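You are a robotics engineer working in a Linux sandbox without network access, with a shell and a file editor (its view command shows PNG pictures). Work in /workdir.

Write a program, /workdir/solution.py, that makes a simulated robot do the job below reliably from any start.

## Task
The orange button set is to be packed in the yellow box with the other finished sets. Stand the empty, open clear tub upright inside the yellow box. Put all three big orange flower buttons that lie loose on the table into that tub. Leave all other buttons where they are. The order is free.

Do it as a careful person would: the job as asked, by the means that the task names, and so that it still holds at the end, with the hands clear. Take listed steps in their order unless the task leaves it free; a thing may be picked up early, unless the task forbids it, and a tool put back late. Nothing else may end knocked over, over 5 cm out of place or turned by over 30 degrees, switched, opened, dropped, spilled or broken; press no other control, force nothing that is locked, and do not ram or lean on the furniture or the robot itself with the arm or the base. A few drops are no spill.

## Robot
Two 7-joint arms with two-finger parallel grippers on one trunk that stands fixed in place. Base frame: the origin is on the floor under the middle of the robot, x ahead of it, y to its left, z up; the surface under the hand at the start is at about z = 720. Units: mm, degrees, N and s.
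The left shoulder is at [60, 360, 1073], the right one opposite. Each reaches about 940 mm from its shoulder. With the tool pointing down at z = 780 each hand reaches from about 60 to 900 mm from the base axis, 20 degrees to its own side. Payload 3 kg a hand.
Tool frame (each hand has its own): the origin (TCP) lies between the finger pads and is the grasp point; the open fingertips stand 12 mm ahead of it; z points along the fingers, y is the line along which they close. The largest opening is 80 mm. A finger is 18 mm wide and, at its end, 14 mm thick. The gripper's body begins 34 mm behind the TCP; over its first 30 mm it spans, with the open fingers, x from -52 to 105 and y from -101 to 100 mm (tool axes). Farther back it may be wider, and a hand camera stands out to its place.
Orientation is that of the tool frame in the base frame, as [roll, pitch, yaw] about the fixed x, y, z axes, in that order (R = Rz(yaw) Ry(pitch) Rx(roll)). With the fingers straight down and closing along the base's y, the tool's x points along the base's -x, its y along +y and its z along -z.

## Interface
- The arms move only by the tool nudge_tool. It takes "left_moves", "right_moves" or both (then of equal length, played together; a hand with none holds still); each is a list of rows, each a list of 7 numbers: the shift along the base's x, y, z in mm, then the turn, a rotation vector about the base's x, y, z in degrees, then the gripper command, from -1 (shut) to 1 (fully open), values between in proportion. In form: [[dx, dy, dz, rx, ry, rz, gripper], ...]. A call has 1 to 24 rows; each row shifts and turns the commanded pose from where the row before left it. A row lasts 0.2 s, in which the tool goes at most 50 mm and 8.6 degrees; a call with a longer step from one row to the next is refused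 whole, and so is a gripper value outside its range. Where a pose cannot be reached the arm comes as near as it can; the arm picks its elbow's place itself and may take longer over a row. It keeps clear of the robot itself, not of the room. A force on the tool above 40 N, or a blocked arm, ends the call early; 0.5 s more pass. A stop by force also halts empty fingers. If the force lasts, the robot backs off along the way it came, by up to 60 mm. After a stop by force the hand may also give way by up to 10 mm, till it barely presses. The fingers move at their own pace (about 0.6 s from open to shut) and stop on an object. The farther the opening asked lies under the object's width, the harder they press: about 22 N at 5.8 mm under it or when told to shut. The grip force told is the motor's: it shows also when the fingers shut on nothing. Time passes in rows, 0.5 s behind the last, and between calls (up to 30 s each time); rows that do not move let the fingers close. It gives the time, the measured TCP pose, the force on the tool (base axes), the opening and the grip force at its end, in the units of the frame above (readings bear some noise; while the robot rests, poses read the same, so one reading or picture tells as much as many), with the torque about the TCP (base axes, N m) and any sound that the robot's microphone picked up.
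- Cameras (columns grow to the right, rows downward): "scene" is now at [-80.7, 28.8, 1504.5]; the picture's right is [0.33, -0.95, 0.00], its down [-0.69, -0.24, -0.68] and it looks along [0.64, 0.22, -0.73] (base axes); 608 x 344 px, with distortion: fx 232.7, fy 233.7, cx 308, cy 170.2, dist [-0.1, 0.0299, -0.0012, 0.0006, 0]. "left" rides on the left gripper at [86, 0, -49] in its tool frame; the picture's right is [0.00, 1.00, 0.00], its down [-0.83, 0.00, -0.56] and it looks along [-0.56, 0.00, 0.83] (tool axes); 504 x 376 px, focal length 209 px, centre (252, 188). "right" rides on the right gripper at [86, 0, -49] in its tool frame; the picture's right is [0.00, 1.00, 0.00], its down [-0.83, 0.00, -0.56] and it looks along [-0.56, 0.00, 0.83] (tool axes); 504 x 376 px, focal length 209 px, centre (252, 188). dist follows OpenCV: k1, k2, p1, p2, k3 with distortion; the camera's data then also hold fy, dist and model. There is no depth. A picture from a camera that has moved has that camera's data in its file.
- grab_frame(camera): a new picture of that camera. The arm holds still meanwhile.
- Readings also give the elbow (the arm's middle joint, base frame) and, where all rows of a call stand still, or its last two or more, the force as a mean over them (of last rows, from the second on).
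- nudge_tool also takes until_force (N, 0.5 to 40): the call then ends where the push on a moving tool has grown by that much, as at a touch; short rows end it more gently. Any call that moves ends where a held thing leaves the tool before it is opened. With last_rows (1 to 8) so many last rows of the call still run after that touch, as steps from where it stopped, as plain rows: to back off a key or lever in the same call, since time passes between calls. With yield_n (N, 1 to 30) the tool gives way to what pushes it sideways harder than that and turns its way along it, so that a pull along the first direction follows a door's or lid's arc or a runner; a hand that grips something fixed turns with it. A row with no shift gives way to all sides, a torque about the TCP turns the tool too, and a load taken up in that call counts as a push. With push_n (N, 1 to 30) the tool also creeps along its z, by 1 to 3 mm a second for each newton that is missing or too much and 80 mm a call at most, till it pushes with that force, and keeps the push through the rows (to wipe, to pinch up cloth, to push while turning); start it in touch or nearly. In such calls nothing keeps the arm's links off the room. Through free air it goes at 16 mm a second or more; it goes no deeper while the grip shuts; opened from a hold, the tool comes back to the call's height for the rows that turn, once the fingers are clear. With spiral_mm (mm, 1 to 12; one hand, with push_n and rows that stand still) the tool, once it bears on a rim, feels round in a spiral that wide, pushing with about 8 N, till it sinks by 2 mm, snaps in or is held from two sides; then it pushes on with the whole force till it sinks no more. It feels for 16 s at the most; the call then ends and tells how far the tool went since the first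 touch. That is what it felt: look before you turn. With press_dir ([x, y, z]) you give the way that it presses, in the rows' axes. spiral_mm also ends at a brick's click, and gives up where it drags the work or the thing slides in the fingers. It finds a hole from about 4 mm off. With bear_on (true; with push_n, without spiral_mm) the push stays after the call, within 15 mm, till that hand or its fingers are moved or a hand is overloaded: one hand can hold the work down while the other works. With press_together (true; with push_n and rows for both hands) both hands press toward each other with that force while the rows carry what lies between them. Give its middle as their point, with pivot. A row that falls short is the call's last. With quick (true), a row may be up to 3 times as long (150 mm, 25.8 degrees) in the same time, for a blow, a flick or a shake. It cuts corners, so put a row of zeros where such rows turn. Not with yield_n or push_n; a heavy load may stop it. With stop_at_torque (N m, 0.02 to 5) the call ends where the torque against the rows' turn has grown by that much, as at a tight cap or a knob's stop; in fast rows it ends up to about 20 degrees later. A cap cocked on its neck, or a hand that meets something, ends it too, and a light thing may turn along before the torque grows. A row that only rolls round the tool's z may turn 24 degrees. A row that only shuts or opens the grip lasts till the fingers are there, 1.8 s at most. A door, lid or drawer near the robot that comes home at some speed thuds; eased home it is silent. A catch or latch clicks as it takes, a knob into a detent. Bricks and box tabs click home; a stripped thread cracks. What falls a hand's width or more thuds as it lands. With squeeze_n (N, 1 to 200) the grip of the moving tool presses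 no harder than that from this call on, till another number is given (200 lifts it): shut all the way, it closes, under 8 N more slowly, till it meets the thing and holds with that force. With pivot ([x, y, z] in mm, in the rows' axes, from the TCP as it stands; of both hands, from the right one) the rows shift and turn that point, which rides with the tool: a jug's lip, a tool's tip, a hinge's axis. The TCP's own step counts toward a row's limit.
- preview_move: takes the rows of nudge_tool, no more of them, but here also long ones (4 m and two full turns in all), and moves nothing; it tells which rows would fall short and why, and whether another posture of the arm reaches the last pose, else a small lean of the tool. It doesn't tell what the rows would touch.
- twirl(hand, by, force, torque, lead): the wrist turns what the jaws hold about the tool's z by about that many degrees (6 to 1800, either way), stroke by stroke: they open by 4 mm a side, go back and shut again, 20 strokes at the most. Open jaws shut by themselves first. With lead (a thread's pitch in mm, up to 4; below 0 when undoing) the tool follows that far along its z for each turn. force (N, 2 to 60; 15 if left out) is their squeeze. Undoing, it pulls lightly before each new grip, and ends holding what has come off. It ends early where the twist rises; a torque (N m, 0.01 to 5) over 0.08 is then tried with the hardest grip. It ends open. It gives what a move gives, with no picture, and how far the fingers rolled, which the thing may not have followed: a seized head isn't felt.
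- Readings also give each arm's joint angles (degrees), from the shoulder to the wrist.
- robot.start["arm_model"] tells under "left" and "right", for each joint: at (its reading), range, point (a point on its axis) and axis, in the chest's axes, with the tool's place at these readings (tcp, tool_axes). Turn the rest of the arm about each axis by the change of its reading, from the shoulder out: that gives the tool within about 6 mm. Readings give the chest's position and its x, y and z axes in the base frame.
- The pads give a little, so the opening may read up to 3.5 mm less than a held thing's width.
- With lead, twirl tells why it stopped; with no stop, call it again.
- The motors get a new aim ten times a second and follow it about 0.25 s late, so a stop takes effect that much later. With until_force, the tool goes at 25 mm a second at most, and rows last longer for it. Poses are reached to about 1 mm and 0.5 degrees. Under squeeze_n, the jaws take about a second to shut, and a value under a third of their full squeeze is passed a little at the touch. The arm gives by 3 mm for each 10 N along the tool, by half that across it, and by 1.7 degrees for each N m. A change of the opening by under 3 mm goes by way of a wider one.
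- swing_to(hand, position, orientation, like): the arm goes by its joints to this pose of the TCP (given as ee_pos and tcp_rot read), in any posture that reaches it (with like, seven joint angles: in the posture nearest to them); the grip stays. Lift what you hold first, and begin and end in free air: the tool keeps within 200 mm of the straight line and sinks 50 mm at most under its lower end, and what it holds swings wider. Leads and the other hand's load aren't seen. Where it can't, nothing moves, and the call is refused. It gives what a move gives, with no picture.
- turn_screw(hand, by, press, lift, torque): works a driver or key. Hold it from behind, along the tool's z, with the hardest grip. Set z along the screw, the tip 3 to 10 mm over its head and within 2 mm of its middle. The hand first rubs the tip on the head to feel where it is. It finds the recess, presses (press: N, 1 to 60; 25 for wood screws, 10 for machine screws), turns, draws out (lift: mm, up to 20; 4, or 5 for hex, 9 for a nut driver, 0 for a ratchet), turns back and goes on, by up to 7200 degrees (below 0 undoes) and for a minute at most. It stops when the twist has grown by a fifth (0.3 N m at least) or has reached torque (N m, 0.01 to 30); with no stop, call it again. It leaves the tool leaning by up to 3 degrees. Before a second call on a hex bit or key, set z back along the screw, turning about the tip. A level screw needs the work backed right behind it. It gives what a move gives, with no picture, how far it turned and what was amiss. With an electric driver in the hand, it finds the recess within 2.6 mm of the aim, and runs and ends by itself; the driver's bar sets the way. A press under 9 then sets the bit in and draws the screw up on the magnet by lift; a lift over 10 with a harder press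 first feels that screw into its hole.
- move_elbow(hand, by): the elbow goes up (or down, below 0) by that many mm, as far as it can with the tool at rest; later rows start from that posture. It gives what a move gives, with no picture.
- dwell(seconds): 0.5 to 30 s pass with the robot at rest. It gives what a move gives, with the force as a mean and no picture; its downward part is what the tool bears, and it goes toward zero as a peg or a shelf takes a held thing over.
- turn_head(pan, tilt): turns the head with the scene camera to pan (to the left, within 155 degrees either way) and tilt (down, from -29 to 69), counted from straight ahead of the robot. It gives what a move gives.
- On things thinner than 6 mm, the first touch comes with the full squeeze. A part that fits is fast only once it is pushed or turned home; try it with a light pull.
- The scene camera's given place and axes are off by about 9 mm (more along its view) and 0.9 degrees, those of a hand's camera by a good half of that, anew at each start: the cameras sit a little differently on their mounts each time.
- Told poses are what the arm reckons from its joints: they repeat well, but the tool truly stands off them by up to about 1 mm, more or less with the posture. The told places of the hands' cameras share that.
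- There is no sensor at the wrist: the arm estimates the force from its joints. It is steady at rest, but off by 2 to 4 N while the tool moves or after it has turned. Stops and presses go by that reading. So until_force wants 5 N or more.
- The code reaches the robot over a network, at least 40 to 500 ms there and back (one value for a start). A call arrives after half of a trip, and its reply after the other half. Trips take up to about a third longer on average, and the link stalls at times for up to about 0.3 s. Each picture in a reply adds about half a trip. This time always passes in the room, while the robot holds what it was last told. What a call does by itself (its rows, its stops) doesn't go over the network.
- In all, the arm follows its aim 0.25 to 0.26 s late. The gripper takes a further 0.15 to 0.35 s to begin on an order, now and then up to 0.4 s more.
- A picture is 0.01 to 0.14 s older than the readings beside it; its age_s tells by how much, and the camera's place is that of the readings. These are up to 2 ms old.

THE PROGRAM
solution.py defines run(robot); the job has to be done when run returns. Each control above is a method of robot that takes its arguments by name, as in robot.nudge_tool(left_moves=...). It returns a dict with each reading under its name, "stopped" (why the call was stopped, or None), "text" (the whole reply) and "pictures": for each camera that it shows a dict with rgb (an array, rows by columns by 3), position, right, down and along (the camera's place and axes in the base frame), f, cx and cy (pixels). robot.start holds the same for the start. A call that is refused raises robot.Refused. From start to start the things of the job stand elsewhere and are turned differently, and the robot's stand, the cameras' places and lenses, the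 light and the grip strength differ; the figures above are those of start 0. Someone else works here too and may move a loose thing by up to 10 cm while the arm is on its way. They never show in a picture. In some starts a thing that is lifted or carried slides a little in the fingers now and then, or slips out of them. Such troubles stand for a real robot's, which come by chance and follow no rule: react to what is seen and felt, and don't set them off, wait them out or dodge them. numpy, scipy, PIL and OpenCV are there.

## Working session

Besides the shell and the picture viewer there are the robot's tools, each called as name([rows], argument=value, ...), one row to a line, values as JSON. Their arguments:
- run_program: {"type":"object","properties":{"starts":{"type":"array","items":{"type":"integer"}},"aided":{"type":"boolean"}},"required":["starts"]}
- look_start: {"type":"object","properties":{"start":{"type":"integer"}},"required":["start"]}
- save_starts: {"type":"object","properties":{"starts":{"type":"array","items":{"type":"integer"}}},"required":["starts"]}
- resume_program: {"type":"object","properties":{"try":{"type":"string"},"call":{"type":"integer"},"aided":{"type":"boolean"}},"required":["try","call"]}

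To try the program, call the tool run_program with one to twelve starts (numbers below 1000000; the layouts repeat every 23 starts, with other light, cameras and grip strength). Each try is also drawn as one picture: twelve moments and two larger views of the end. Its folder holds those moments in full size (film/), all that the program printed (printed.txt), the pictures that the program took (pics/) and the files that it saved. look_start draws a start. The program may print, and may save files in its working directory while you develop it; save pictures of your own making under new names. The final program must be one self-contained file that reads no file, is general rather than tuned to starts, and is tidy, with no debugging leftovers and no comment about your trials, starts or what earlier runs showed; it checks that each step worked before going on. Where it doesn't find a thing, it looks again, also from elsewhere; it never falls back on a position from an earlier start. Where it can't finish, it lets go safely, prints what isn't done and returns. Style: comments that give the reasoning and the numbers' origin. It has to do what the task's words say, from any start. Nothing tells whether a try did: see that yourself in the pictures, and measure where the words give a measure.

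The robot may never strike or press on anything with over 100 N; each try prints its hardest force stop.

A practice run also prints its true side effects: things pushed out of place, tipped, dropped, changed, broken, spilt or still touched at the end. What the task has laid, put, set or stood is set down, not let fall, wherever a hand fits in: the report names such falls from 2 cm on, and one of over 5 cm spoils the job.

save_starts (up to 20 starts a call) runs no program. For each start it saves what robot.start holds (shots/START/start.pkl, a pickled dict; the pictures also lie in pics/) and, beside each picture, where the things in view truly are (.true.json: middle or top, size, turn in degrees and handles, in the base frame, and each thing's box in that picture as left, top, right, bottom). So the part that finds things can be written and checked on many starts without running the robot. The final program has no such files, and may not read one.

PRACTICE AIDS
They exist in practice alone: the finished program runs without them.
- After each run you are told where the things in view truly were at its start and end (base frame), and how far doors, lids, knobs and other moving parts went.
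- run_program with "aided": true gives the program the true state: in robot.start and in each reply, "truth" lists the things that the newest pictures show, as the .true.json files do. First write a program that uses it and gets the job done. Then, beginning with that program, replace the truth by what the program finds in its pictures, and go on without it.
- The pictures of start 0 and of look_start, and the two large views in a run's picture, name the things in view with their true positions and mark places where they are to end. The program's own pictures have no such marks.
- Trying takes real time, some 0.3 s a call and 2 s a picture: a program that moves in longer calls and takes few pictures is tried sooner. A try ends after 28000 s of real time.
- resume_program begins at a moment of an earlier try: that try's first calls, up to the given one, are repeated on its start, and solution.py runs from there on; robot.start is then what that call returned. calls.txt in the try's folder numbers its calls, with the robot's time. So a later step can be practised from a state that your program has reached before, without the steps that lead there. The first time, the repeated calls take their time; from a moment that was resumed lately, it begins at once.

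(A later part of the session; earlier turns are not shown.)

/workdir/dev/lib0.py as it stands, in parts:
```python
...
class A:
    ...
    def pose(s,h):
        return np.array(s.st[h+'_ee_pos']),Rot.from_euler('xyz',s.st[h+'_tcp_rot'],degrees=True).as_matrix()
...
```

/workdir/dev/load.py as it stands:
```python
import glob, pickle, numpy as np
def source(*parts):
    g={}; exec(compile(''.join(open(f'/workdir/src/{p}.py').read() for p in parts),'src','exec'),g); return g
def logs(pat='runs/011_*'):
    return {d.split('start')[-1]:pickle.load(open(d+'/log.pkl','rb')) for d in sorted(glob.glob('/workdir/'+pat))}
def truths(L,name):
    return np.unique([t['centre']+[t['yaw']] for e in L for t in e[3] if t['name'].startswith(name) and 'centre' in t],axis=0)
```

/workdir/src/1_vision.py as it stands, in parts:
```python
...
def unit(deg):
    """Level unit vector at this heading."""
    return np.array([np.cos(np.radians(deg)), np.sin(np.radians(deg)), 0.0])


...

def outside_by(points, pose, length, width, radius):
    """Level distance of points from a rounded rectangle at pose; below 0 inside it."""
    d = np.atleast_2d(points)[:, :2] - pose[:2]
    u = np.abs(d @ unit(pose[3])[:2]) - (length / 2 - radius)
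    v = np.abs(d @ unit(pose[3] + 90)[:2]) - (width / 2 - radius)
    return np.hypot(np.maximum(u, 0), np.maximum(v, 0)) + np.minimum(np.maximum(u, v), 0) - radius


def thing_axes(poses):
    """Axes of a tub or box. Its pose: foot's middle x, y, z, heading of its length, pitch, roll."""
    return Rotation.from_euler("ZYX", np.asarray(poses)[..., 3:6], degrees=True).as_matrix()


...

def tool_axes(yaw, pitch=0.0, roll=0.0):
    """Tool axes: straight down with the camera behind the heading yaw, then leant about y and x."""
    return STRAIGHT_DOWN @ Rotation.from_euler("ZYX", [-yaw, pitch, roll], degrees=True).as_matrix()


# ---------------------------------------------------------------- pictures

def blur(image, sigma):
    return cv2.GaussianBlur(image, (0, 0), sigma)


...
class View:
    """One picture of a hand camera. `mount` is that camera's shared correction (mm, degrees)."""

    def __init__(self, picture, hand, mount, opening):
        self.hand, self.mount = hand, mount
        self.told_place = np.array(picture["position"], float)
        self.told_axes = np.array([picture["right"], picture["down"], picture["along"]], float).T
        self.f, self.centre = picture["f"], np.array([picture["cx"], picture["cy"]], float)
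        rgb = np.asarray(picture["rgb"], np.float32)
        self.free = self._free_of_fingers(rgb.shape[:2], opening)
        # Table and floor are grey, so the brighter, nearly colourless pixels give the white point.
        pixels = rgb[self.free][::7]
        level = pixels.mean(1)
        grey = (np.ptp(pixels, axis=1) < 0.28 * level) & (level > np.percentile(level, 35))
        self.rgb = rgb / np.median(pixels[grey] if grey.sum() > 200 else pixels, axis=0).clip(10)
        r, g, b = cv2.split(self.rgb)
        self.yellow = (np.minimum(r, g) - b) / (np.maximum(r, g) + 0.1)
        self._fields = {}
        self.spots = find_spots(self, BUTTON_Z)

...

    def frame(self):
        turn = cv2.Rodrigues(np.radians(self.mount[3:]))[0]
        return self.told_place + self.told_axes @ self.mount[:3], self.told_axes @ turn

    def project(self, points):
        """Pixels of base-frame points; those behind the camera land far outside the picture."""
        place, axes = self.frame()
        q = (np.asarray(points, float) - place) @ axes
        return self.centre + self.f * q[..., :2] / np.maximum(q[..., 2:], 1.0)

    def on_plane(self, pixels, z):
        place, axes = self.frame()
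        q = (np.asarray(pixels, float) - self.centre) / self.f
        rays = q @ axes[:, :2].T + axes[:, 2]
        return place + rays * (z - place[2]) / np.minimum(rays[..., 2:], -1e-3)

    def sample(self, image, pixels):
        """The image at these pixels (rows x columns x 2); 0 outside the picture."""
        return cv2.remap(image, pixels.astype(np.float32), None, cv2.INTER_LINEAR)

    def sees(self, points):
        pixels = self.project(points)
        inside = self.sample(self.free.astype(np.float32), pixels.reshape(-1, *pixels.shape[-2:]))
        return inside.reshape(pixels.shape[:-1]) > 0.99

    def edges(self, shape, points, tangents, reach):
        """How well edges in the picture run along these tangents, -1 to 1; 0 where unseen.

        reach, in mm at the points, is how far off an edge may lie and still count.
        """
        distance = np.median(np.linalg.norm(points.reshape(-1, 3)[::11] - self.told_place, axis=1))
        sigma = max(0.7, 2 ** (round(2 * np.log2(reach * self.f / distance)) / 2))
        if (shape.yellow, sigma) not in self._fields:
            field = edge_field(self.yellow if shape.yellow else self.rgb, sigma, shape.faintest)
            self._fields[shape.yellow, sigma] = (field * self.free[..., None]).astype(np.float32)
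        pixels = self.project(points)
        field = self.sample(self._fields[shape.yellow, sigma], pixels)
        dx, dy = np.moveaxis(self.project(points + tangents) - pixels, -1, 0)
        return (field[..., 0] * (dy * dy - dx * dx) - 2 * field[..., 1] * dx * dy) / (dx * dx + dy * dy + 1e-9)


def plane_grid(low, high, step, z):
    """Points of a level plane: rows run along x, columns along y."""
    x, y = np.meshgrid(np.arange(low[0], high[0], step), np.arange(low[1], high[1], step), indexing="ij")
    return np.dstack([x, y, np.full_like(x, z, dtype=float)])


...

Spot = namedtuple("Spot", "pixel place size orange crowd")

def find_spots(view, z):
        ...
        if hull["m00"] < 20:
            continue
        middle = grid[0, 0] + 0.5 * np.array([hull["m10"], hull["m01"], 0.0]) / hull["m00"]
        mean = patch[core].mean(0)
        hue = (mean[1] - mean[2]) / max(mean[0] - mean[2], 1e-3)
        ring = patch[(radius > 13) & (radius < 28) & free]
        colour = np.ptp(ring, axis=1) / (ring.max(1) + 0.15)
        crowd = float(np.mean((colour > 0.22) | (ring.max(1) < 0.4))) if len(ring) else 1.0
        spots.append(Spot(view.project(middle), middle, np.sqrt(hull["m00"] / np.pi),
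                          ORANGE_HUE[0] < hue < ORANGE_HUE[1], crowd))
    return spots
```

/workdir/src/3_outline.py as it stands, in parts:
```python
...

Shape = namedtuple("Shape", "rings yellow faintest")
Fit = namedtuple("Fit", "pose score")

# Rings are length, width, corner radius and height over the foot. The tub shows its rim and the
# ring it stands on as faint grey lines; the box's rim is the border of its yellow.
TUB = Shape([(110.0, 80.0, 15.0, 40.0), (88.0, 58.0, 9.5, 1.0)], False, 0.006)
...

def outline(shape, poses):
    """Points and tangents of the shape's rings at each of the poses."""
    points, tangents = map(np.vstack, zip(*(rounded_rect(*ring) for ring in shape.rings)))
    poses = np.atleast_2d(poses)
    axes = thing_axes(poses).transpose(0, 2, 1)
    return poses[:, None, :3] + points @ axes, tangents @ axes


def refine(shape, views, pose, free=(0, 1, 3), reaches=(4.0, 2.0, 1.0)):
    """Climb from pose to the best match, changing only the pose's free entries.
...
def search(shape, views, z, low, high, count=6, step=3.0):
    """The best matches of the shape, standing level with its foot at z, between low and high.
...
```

View /workdir/dev/m0.png

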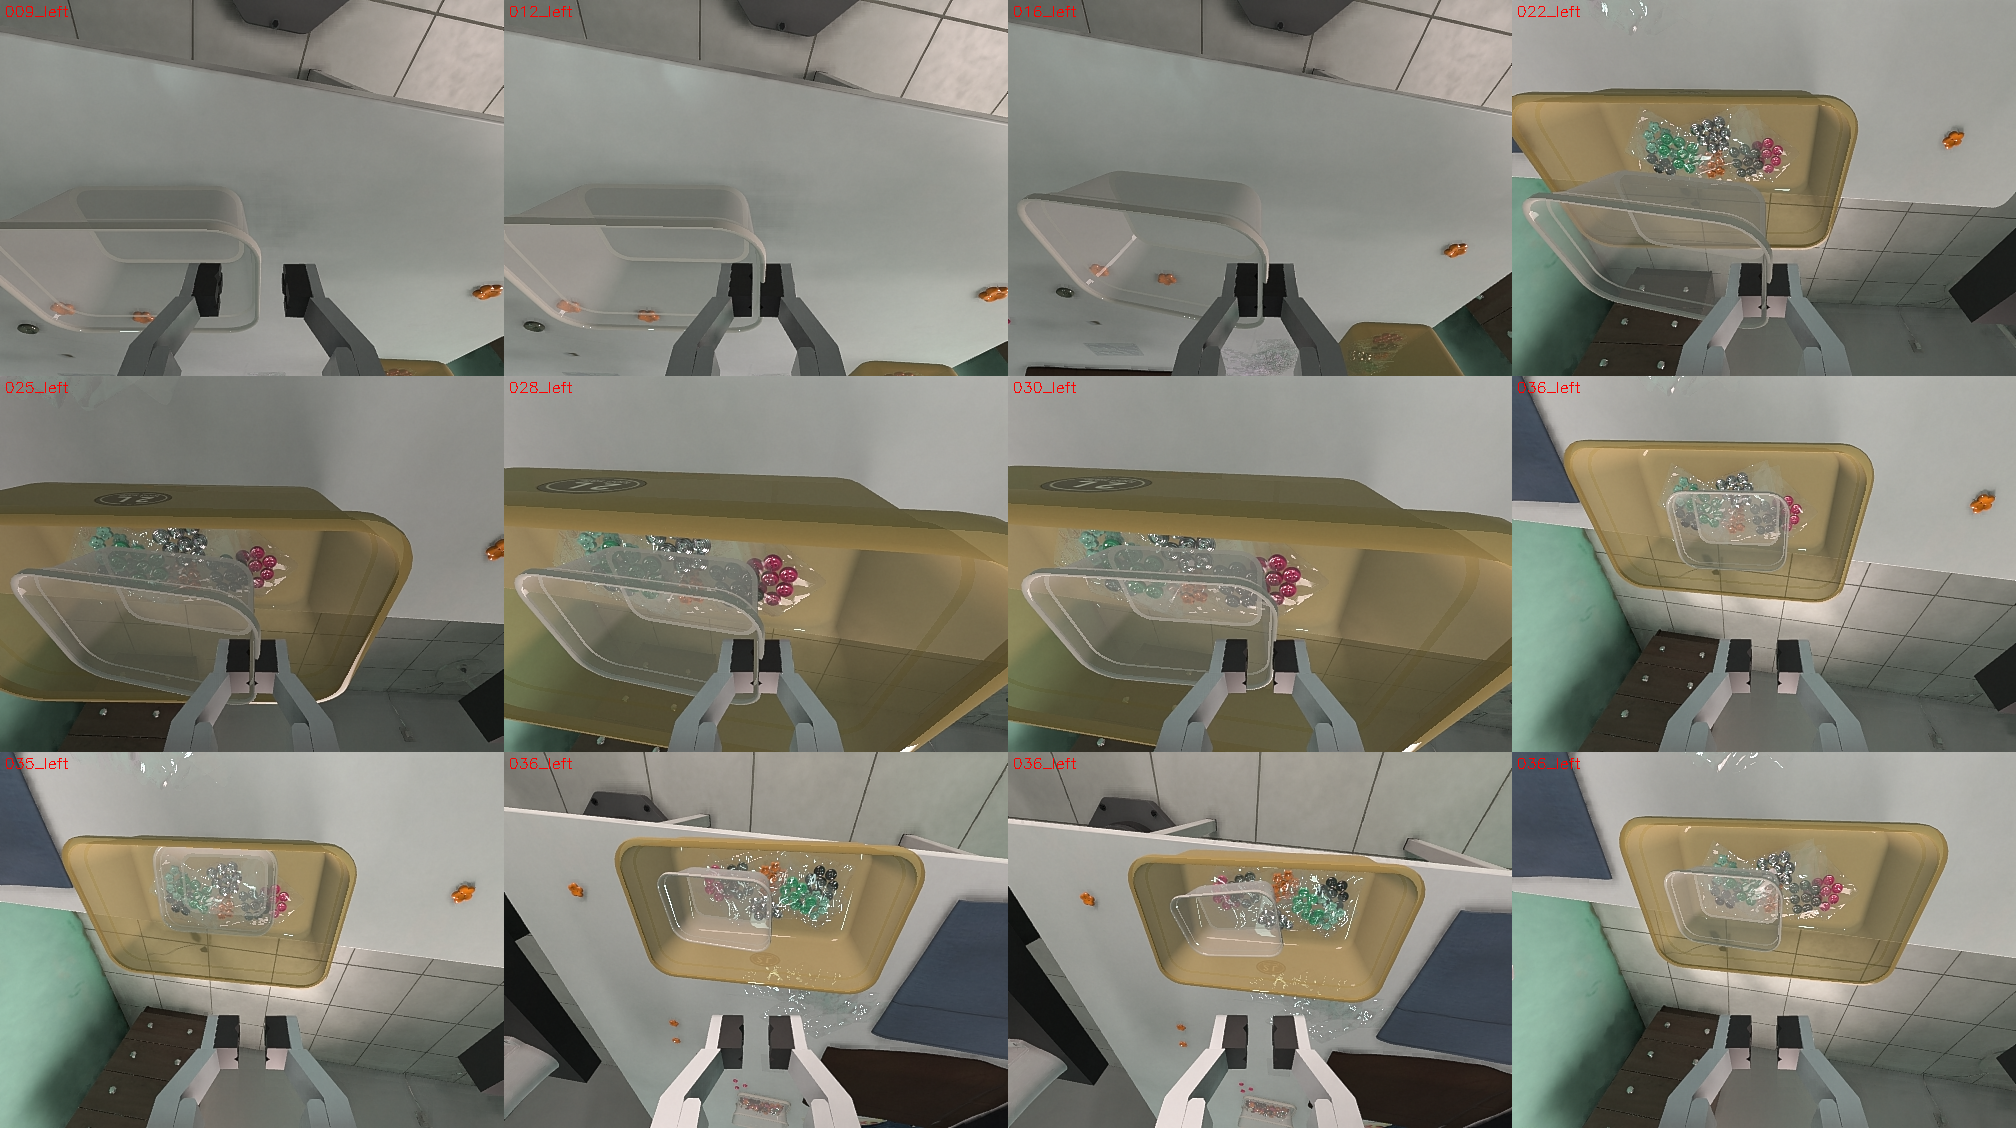

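```bash
cd /workdir; cat > src/0_head.py <<'E'
"""Pack the three big orange flower buttons into the clear tub and stand the tub in the yellow box.

The buttons go in first, while the tub stands on the table: the box is 82 mm deep and too narrow
for the hand, and the fingers reach only 46 mm beyond the hand's body. Everything is found with the
hand cameras and looked at again just before it is touched, since things may be moved meanwhile.
After any trouble the hands are freed, the table is surveyed anew and the work goes on from there.
Lengths are in mm and angles in degrees, in the base frame unless said otherwise.
"""
import itertools
from collections import namedtuple

import cv2
import numpy as np
from scipy.optimize import least_squares
from scipy.spatial.transform import Rotation

# The robot, from its data sheet.
STRAIGHT_DOWN = np.diag([-1.0, 1.0, -1.0])
CAMERA_PLACE = np.array([86.0, 0.0, -49.0])
CAMERA_AXES = np.array([[0.0, 1.0, 0.0], [-0.828, 0.0, -0.561], [-0.561, 0.0, 0.828]]).T
CAMERA_SLANT = 34.0                                        # between the camera's view and the fingers
MOUNT_SPREAD = np.array([4.0, 4.0, 8.0, 0.7, 0.7, 0.7])    # how far a hand camera may sit off
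SHOULDER = np.array([60.0, 360.0, 1073.0])
FINGERTIP = 12.0                                           # ahead of the TCP
FULLY_OPEN = 80.0
# The wrist's centre lies about 230 behind the TCP and gets 790 from the shoulder; the last joint
# turns 164 either way. The limits here keep a reserve for small corrections.
WRIST_BEHIND, MOST_STRETCH, MOST_TWIST = 230.0, 780.0, 140.0

# The workplace.
TABLE = 720.0
WORK_LOW, WORK_HIGH = np.array([120.0, -640.0]), np.array([900.0, 400.0])   # what the arms can reach
BUTTONS = 3
BUTTON_Z = TABLE + 2.0        # what a camera sees of a button 3 thick
BUTTON_AREA = 215.0           # a big flower from above, 18 to 19 over its petals
ORANGE_HUE = (0.15, 0.65)     # (green - blue) / (red - blue): pink is below 0, the box's yellow near 0.8
LOOSE_CROWD = 0.2
PILE = TABLE + 17.0           # the bags of finished sets in the box, with a tub's weight on them

# Rings are length, width, corner radius and height over the foot. The clear tubs show their rims,
# the empty one also the ring it stands on, as faint grey lines; the box's rim is the border of its
# yellow. `faintest` is the least edge that counts, as a share of white per pixel.
Shape = namedtuple("Shape", "rings yellow faintest")
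TUB = Shape([(110.0, 80.0, 15.0, 40.0), (88.0, 58.0, 9.5, 1.0)], False, 0.006)
STOCK = Shape([(144.0, 100.0, 15.0, 47.0)], False, 0.006)      # the tub of mixed buttons
BOX = Shape([(222.0, 134.0, 25.0, 81.0)], True, 0.02)
CLEAR_MATCH = 0.62            # a whole outline scores 0.7 to 0.95, two or three chance lines up to 0.55
E
python3 - <<'E'
s=open('/workdir/src/3_outline.py').read()
a=s.index('Shape = namedtuple'); b=s.index('def outline')
s=s[:a]+'Fit = namedtuple("Fit", "pose score")\n\n\n'+s[b:]
s+='''

def find_stock(views, box):
    """The tub of mixed buttons: the rim round the densest heap of coloured spots outside the box."""
    heap = np.array([place for view in views for spot, place in view.placed_spots()
                     if spot.crowd > LOOSE_CROWD and outside_by(place, box, BOX) > 20]).reshape(-1, 3)
    near = np.linalg.norm(heap[:, None] - heap[None], axis=2) < 60
    if not len(heap) or near.sum(1).max() < 5:
        return None
    middle = heap[near[np.argmax(near.sum(1))], :2].mean(0)
    return search(STOCK, views, TABLE, middle - 40, middle + 40, count=2)[0].pose


def count_buttons(view, tub):
    """How many big flowers lie on the tub's floor. It goes by area, as they may touch each other."""
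    grid = plane_grid(tub[:2] - 60, tub[:2] + 60, 0.5, tub[2] + 4)
    r, g, b = cv2.split(view.sample(view.rgb, view.project(grid)))
    floor = outside_by(grid, tub, TUB, ring=1) < 4
    red = (r - np.minimum(g, b)) * floor
    orange = (red > max(0.15, 0.5 * np.percentile(red[floor], 99))).astype(np.uint8)
    orange = cv2.morphologyEx(orange, cv2.MORPH_CLOSE, cv2.getStructuringElement(cv2.MORPH_ELLIPSE, (11, 11)))
    contours, _ = cv2.findContours(orange, cv2.RETR_EXTERNAL, cv2.CHAIN_APPROX_SIMPLE)
    return sum(round(0.25 * cv2.contourArea(contour) / BUTTON_AREA) for contour in contours)


def high_side(views, box):
    """Towards which long wall the bags in the box are piled higher: 1 for the left one, else -1.

    The bags overlap like shingles and stand highest to the left of the line from the pink set at
    one end of the pile to the green set at the other.
    """
    inside = plane_grid((-80, -40), (80, 40), 2.0, PILE - TABLE - 5)
    slope = 0.0
    for view in views:
        points = carried(thing_frame(box), inside)
        r, g, _ = cv2.split(view.sample(view.rgb, view.project(points)))
        greenness = (g - r) / (g + r + 0.1)
        slope += np.sum((greenness - np.median(greenness)) * inside[..., 0] * view.sees(points))
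    return 1.0 if slope > 0 else -1.0


def clutter(views, place, radius):
    """Table points round place, and how much each differs from the bare table (0 to 1).

    Of the views that show most of that patch, the nearest is taken.
    """
    grid = plane_grid(place[:2] - radius, place[:2] + radius, 1.5, BUTTON_Z)
    view = max(views, key=lambda v: v.sees(grid).mean() - np.linalg.norm(v.told_place - place) / 2000)
    patch, seen = view.sample(view.rgb, view.project(grid)), view.sees(grid)
    if not seen.any():
        return grid, np.ones(seen.shape)
    odd = np.abs(patch - np.median(patch[seen], axis=0)).max(2)
    return grid, np.where(seen, np.clip((odd - 0.02) / 0.25, 0, 1), 0.1)
'''
open('/workdir/src/3_outline.py','w').write(s)
s=open('/workdir/src/1_vision.py').read()
a=s.index('def outside_by'); b=s.index('def thing_axes')
s=s[:a]+'''def outside_by(points, pose, shape, ring=0):
    """Level distance of points from a ring (the rim) of the shape at pose; below 0 inside it."""
    length, width, radius, _ = shape.rings[ring]
    d = np.asarray(points)[..., :2] - pose[:2]
    u = np.abs(d @ unit(pose[3])[:2]) - (length / 2 - radius)
    v = np.abs(d @ unit(pose[3] + 90)[:2]) - (width / 2 - radius)
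    return np.hypot(np.maximum(u, 0), np.maximum(v, 0)) + np.minimum(np.maximum(u, v), 0) - radius


'''+s[b:]
a=s.index('def tool_axes'); b=s.index('# ---------------------------------------------------------------- pictures')
s=s[:a]+'''def frame(place, axes):
    return np.block([[axes, np.reshape(place, (3, 1))], [np.zeros(3), 1.0]])


def thing_frame(pose):
    return frame(pose[:3], thing_axes(pose))


def tool_frame(pose):
    """A tool's pose: the TCP's x, y, z, then the heading ahead of its camera, pitch and roll.

    With no pitch and roll the fingers point straight down; pitch lifts the camera's side.
    """
    turn = Rotation.from_euler("ZYX", [-pose[3], pose[4], pose[5]], degrees=True).as_matrix()
    return frame(pose[:3], STRAIGHT_DOWN @ turn)


def carried(matrix, points):
    """Points given in a frame, in the base frame."""
    return np.asarray(points, float) @ matrix[:3, :3].T + matrix[:3, 3]


def raised(pose, height):
    return pose + np.array([0, 0, height, 0, 0, 0])


def block(*ranges):
    """Points at most 8 apart that fill a block with these x, y and z ranges."""
    axes = [np.linspace(low, high, 1 + int(np.ceil((high - low) / 8))) for low, high in ranges]
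    return np.array(list(itertools.product(*axes)))


'''+s[b:]
s=s.replace('''    def sample(self, image, pixels):''','''    def placed_spots(self):
        return [(spot, self.on_plane(spot.pixel, BUTTON_Z)) for spot in self.spots]

    def sample(self, image, pixels):''')
s=s.replace("def __init__(self, picture, hand, mount, opening):\n        self.hand, self.mount = hand, mount","def __init__(self, picture, mount, opening):\n        self.mount = mount")
s=s.replace('Spot = namedtuple("Spot", "pixel place size orange crowd")','Spot = namedtuple("Spot", "pixel size orange crowd")')
s=s.replace("Spot(view.project(middle), middle, ","Spot(view.project(middle), ")
s=s.replace("def frame(self):","def camera(self):").replace("self.frame()","self.camera()")
open('/workdir/src/1_vision.py','w').write(s)
E
cat > dev/t_scene.py <<'E'
from load import *; import time
globals().update(source('0_head','1_vision','2_calib','3_outline'))
M=pickle.load(open('mounts.pkl','rb'))
np.set_printoptions(suppress=True,precision=1)
for s,L in logs().items():
    V={(tag,c):View(p,M[s][c],80) for tag,c,p,T,st in L if c!='scene'}
    vs=[V[k] for k in V if k[0] in ('s1','s2')]; B=truths(L,'20 mm')[:,:3]
    box=search(BOX,vs,720,WORK_LOW,WORK_HIGH,2)[0].pose; st=find_stock(vs,box)
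    print(s,st,round(refine(STOCK,vs,st).score,2),'high',box[3].round(),high_side(vs,box),[high_side([v],box) for v in vs],truths(L,'yellow box')[0,3])
    for k,v in V.items():
        for q,p in v.placed_spots():
            if q.orange and q.size>10 and np.linalg.norm(B-p,axis=1).min()>8 and outside_by(p,box,BOX)>0 and outside_by(p,st,STOCK)>0: print('   false',k,p,round(q.size,1),round(q.crowd,2),outside_by(p,st,STOCK).round())
    print('   sizes',[np.round([q.size for k,v in V.items() if k[0] in tg for q,p in v.placed_spots() if np.linalg.norm(B-p,axis=1).min()<8],1) for tg in (('s1','s2'),('c1','c2'))])
    print('   count',[count_buttons(V[k],np.r_[b[:2],718,0,0,0]) for k in (('c1','left'),('c2','right')) for b in B if V[k].sees(b+[[30,30,0],[-30,-30,0]]).all()])
E
cd dev; python3 t_scene.py
```

```text
1 [ 641.1 -517.5  720.   176.2    0.     0. ] 0.76 high 3.0 1.0 [1.0, 1.0, 1.0, 1.0] -87.0
   false ('s2', 'right') [810.7 179.7 722. ] 25.6 1.0 660.0
   false ('s2', 'right') [781.9 160.1 722. ] 25.6 1.0 637.0
   sizes [array([15.4, 16.8, 17. , 15. , 15.1, 15.7, 15.2]), array([16.4, 16.7, 16.4, 16.2, 18.5, 16.1])]
   count [1, 1, 1, 1]
11 [ 593.  -417.7  720.    -2.9    0.     0. ] 0.82 high 3.0 1.0 [1.0, 1.0, 1.0, -1.0] -87.0
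   false ('start', 'left') [785.8 237.6 722. ] 25.6 0.99 622.0
   false ('start', 'right') [750.7 267.8 722. ] 25.6 1.0 646.0
   false ('start', 'right') [ 886.2 -416.8  722. ] 24.5 0.38 221.0
   false ('s1', 'right') [775.2 291.7 722. ] 25.6 1.0 674.0
   false ('box3', 'left') [797.4 113.9 722. ] 25.6 0.5 505.0
   false ('box3', 'left') [533.3  93.8 722. ] 20.2 0.09 459.0
   false ('box3', 'left') [617.9  98.1 722. ] 20.4 0.13 466.0
   sizes [array([15.4, 14.4, 15.6, 16. , 16.2, 15.4, 16.3, 15.5]), array([17.1, 16.5, 16.8, 16.5])]
   count [1, 1]
14 [ 643.8 -518.   720.    -2.8    0.     0. ] 0.8 high 2.0 -1.0 [-1.0, -1.0, -1.0, -1.0] 93.0
   sizes [array([14.9, 15.6, 15.3, 15. , 14.7, 15.4, 16.5, 15.5, 16.3, 15.7]), array([16.4, 17.6, 17.4, 16.3, 16.1, 17. , 20.3, 16.3])]
   count [1, 1, 2, 1, 1]
3 [674.5 177.  720.   90.    0.    0. ] 0.25 high 4.0 -1.0 [-1.0, -1.0, -1.0, -1.0] 94.0
   false ('start', 'right') [ 596.7 -464.4  722. ] 12.2 0.31 571.0
   false ('start', 'right') [ 604.3 -443.3  722. ] 10.3 0.26 549.0
   false ('s1', 'left') [748.2 187.9 722. ] 25.6 0.91 24.0
   false ('s1', 'left') [750.8 149.5 722. ] 25.6 0.91 26.0
   false ('s1', 'right') [725.5 243.7 722. ] 25.6 1.0 4.0
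   false ('s2', 'right') [ 596.1 -464.8  722. ] 12.0 0.37 571.0
   false ('s2', 'right') [ 602.5 -443.2  722. ] 10.2 0.28 549.0
   false ('s2', 'right') [ 647.9 -486.8  722. ] 14.0 0.66 592.0
   false ('c1', 'right') [ 679.9 -525.7  722. ] 13.6 0.0 631.0
   false ('box3', 'left') [762.6  78.8 722. ] 24.5 0.15 52.0
   false ('box3', 'left') [554.8  61.  722. ] 20.1 0.11 88.0
   sizes [array([16. , 14.7, 15.5, 15.3, 12.9, 15.7, 16.6, 16. ]), array([16.6, 16.7, 16.6, 17.5, 16.9, 16.2, 16.7])]
   count [1, 1, 1]
4 [625.2 299.1 720.    0.9   0.    0. ] 0.43 high 2.0 1.0 [1.0, 1.0, 1.0, -1.0] -88.0
   false ('start', 'left') [877.  175.7 722. ] 25.6 1.0 199.0
   false ('start', 'right') [ 663.7 -441.5  722. ] 16.3 0.21 691.0
   false ('s2', 'right') [ 645.1 -464.   722. ] 11.5 0.27 713.0
   false ('s2', 'right') [ 653.5 -442.3  722. ] 12.7 0.23 692.0
   sizes [array([16. , 12.4, 15.6, 14.9, 16.9, 16.1, 15.1]), array([16.4, 16.2, 16.8, 17. ])]
   count [1, 1]
6 [ 592.4 -416.8  720.    -2.     0.     0. ] 0.75 high 3.0 1.0 [1.0, 1.0, 1.0, -1.0] -87.0
   false ('start', 'right') [ 867.7 -442.7  722. ] 21.8 0.3 204.0
   false ('start', 'right') [ 884.1 -418.1  722. ] 24.2 0.36 220.0
   false ('box1', 'left') [648.3 129.7 722. ] 25.6 1.0 498.0
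   false ('box2', 'left') [492.  226.7 722. ] 25.6 1.0 593.0
   sizes [array([15.8, 16.1, 17.1, 16.3, 15.1, 15.3, 16.4, 16.1, 15.8]), array([16.4, 17.5, 16.5, 16.6, 16.9])]
   count [1, 1, 1]
7 None 0.0 high 3.0 1.0 [1.0, 1.0, 1.0, 1.0] -87.0Traceback (most recent call last):
  File "/workdir/dev/t_scene.py", line 12, in <module>
    if q.orange and q.size>10 and np.linalg.norm(B-p,axis=1).min()>8 and outside_by(p,box,BOX)>0 and outside_by(p,st,STOCK)>0: print('   false',k,p,round(q.size,1),round(q.crowd,2),outside_by(p,st,STOCK).round())
                                                                                                     ~~~~~~~~~~^^^^^^^^^^^^
  File "src", line 81, in outside_by
TypeError: 'NoneType' object is not subscriptable
```

```bash
cd /workdir; python3 - <<'E'
s=open('/workdir/src/3_outline.py').read()
a=s.index('def find_stock'); b=s.index('def count_buttons')
s=s[:a]+'''def find_stock(views, box):
    """The tub of mixed buttons: the rim round the most speckled patch outside the box, or None."""
    grid = plane_grid(WORK_LOW, WORK_HIGH, 2.0, TABLE + 8)
    speckle = np.zeros(grid.shape[:2])
    for view in views:
        patch = view.sample(view.rgb, view.project(grid))
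        # A heap varies by over a tenth of white from button to button nearly everywhere, while
        # a cloth's edge or a few loose buttons do so on a small share of the same area.
        varied = blur(np.abs(patch - blur(patch, 2.5)).max(2), 1.5) > 0.1
        speckle = np.maximum(speckle, blur(1.0 * (varied & view.sees(grid) & ~view.behind(grid, box, BOX)), 12))
    middle = grid[np.unravel_index(np.argmax(speckle), speckle.shape)][:2]
    if speckle.max() < 0.3:
        return None
    return search(STOCK, views, TABLE, middle - 40, middle + 40, count=2)[0].pose


'''+s[b:]
open('/workdir/src/3_outline.py','w').write(s)
s=open('/workdir/src/1_vision.py').read()
s=s.replace('''    def edges(self''','''    def behind(self, points, pose, shape):
        """Whether the line of sight to the points passes through the tub or box at pose."""
        pixels = self.project(points)
        heights = pose[2] + np.linspace(0, shape.rings[0][3], 3)
        return np.any([outside_by(self.on_plane(pixels, z), pose, shape) < 3 for z in heights], axis=0)

    def edges(self''')
open('/workdir/src/1_vision.py','w').write(s)
s=open('/workdir/dev/t_scene.py').read()
s=s.replace("outside_by(p,box,BOX)>0 and outside_by(p,st,STOCK)>0","not v.behind(p,box,BOX) and not v.behind(p,st,STOCK)")
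s=s.replace("    print('   sizes'","    if 0: print('   sizes'").replace("    print('   count'","    if 0: print('   count'")
open('/workdir/dev/t_scene.py','w').write(s)
E
cd dev; sed 's/    if speckle.max() < 0.3:/    print(speckle.max().round(2), speckle[np.linalg.norm(grid[...,:2]-middle,axis=2)>120].max().round(2))\n&/' ../src/3_outline.py > ../src/x.py; sed 's/3_outline/x/' t_scene.py > t2.py; python3 t2.py; rm ../src/x.py t2.py
```

```text
0.79 0.29
1 [ 641.2 -517.3  720.    -3.9    0.     0. ] 0.76 high 3.0 1.0 [1.0, 1.0, 1.0, 1.0] -87.0
0.96 0.46
11 [ 593.1 -417.7  720.    -2.9    0.     0. ] 0.82 high 3.0 1.0 [1.0, 1.0, 1.0, -1.0] -87.0
   false ('start', 'right') [ 886.2 -416.8  722. ] 24.5 0.38 221.0
0.85 0.31
14 [ 643.7 -518.   720.    -2.7    0.     0. ] 0.8 high 2.0 -1.0 [-1.0, -1.0, -1.0, -1.0] 93.0
0.92 0.34
3 [ 643.1 -467.5  720.    -2.8    0.     0. ] 0.77 high 4.0 -1.0 [-1.0, -1.0, -1.0, -1.0] 94.0
0.83 0.32
4 [ 690.  -466.6  720.   176.8    0.     0. ] 0.83 high 2.0 1.0 [1.0, 1.0, 1.0, -1.0] -88.0
0.87 0.38
6 [ 592.5 -416.6  720.    -2.     0.     0. ] 0.75 high 3.0 1.0 [1.0, 1.0, 1.0, -1.0] -87.0
   false ('start', 'right') [ 867.7 -442.7  722. ] 21.8 0.3 204.0
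   false ('start', 'right') [ 884.1 -418.1  722. ] 24.2 0.36 219.0
0.85 0.33
7 [ 692.6 -467.2  720.   176.6    0.     0. ] 0.65 high 3.0 1.0 [1.0, 1.0, 1.0, 1.0] -87.0
0.85 0.27
9 [ 642.8 -517.   720.   176.5    0.     0. ] 0.74 high 3.0 1.0 [1.0, 1.0, 1.0, 1.0] -87.0
```

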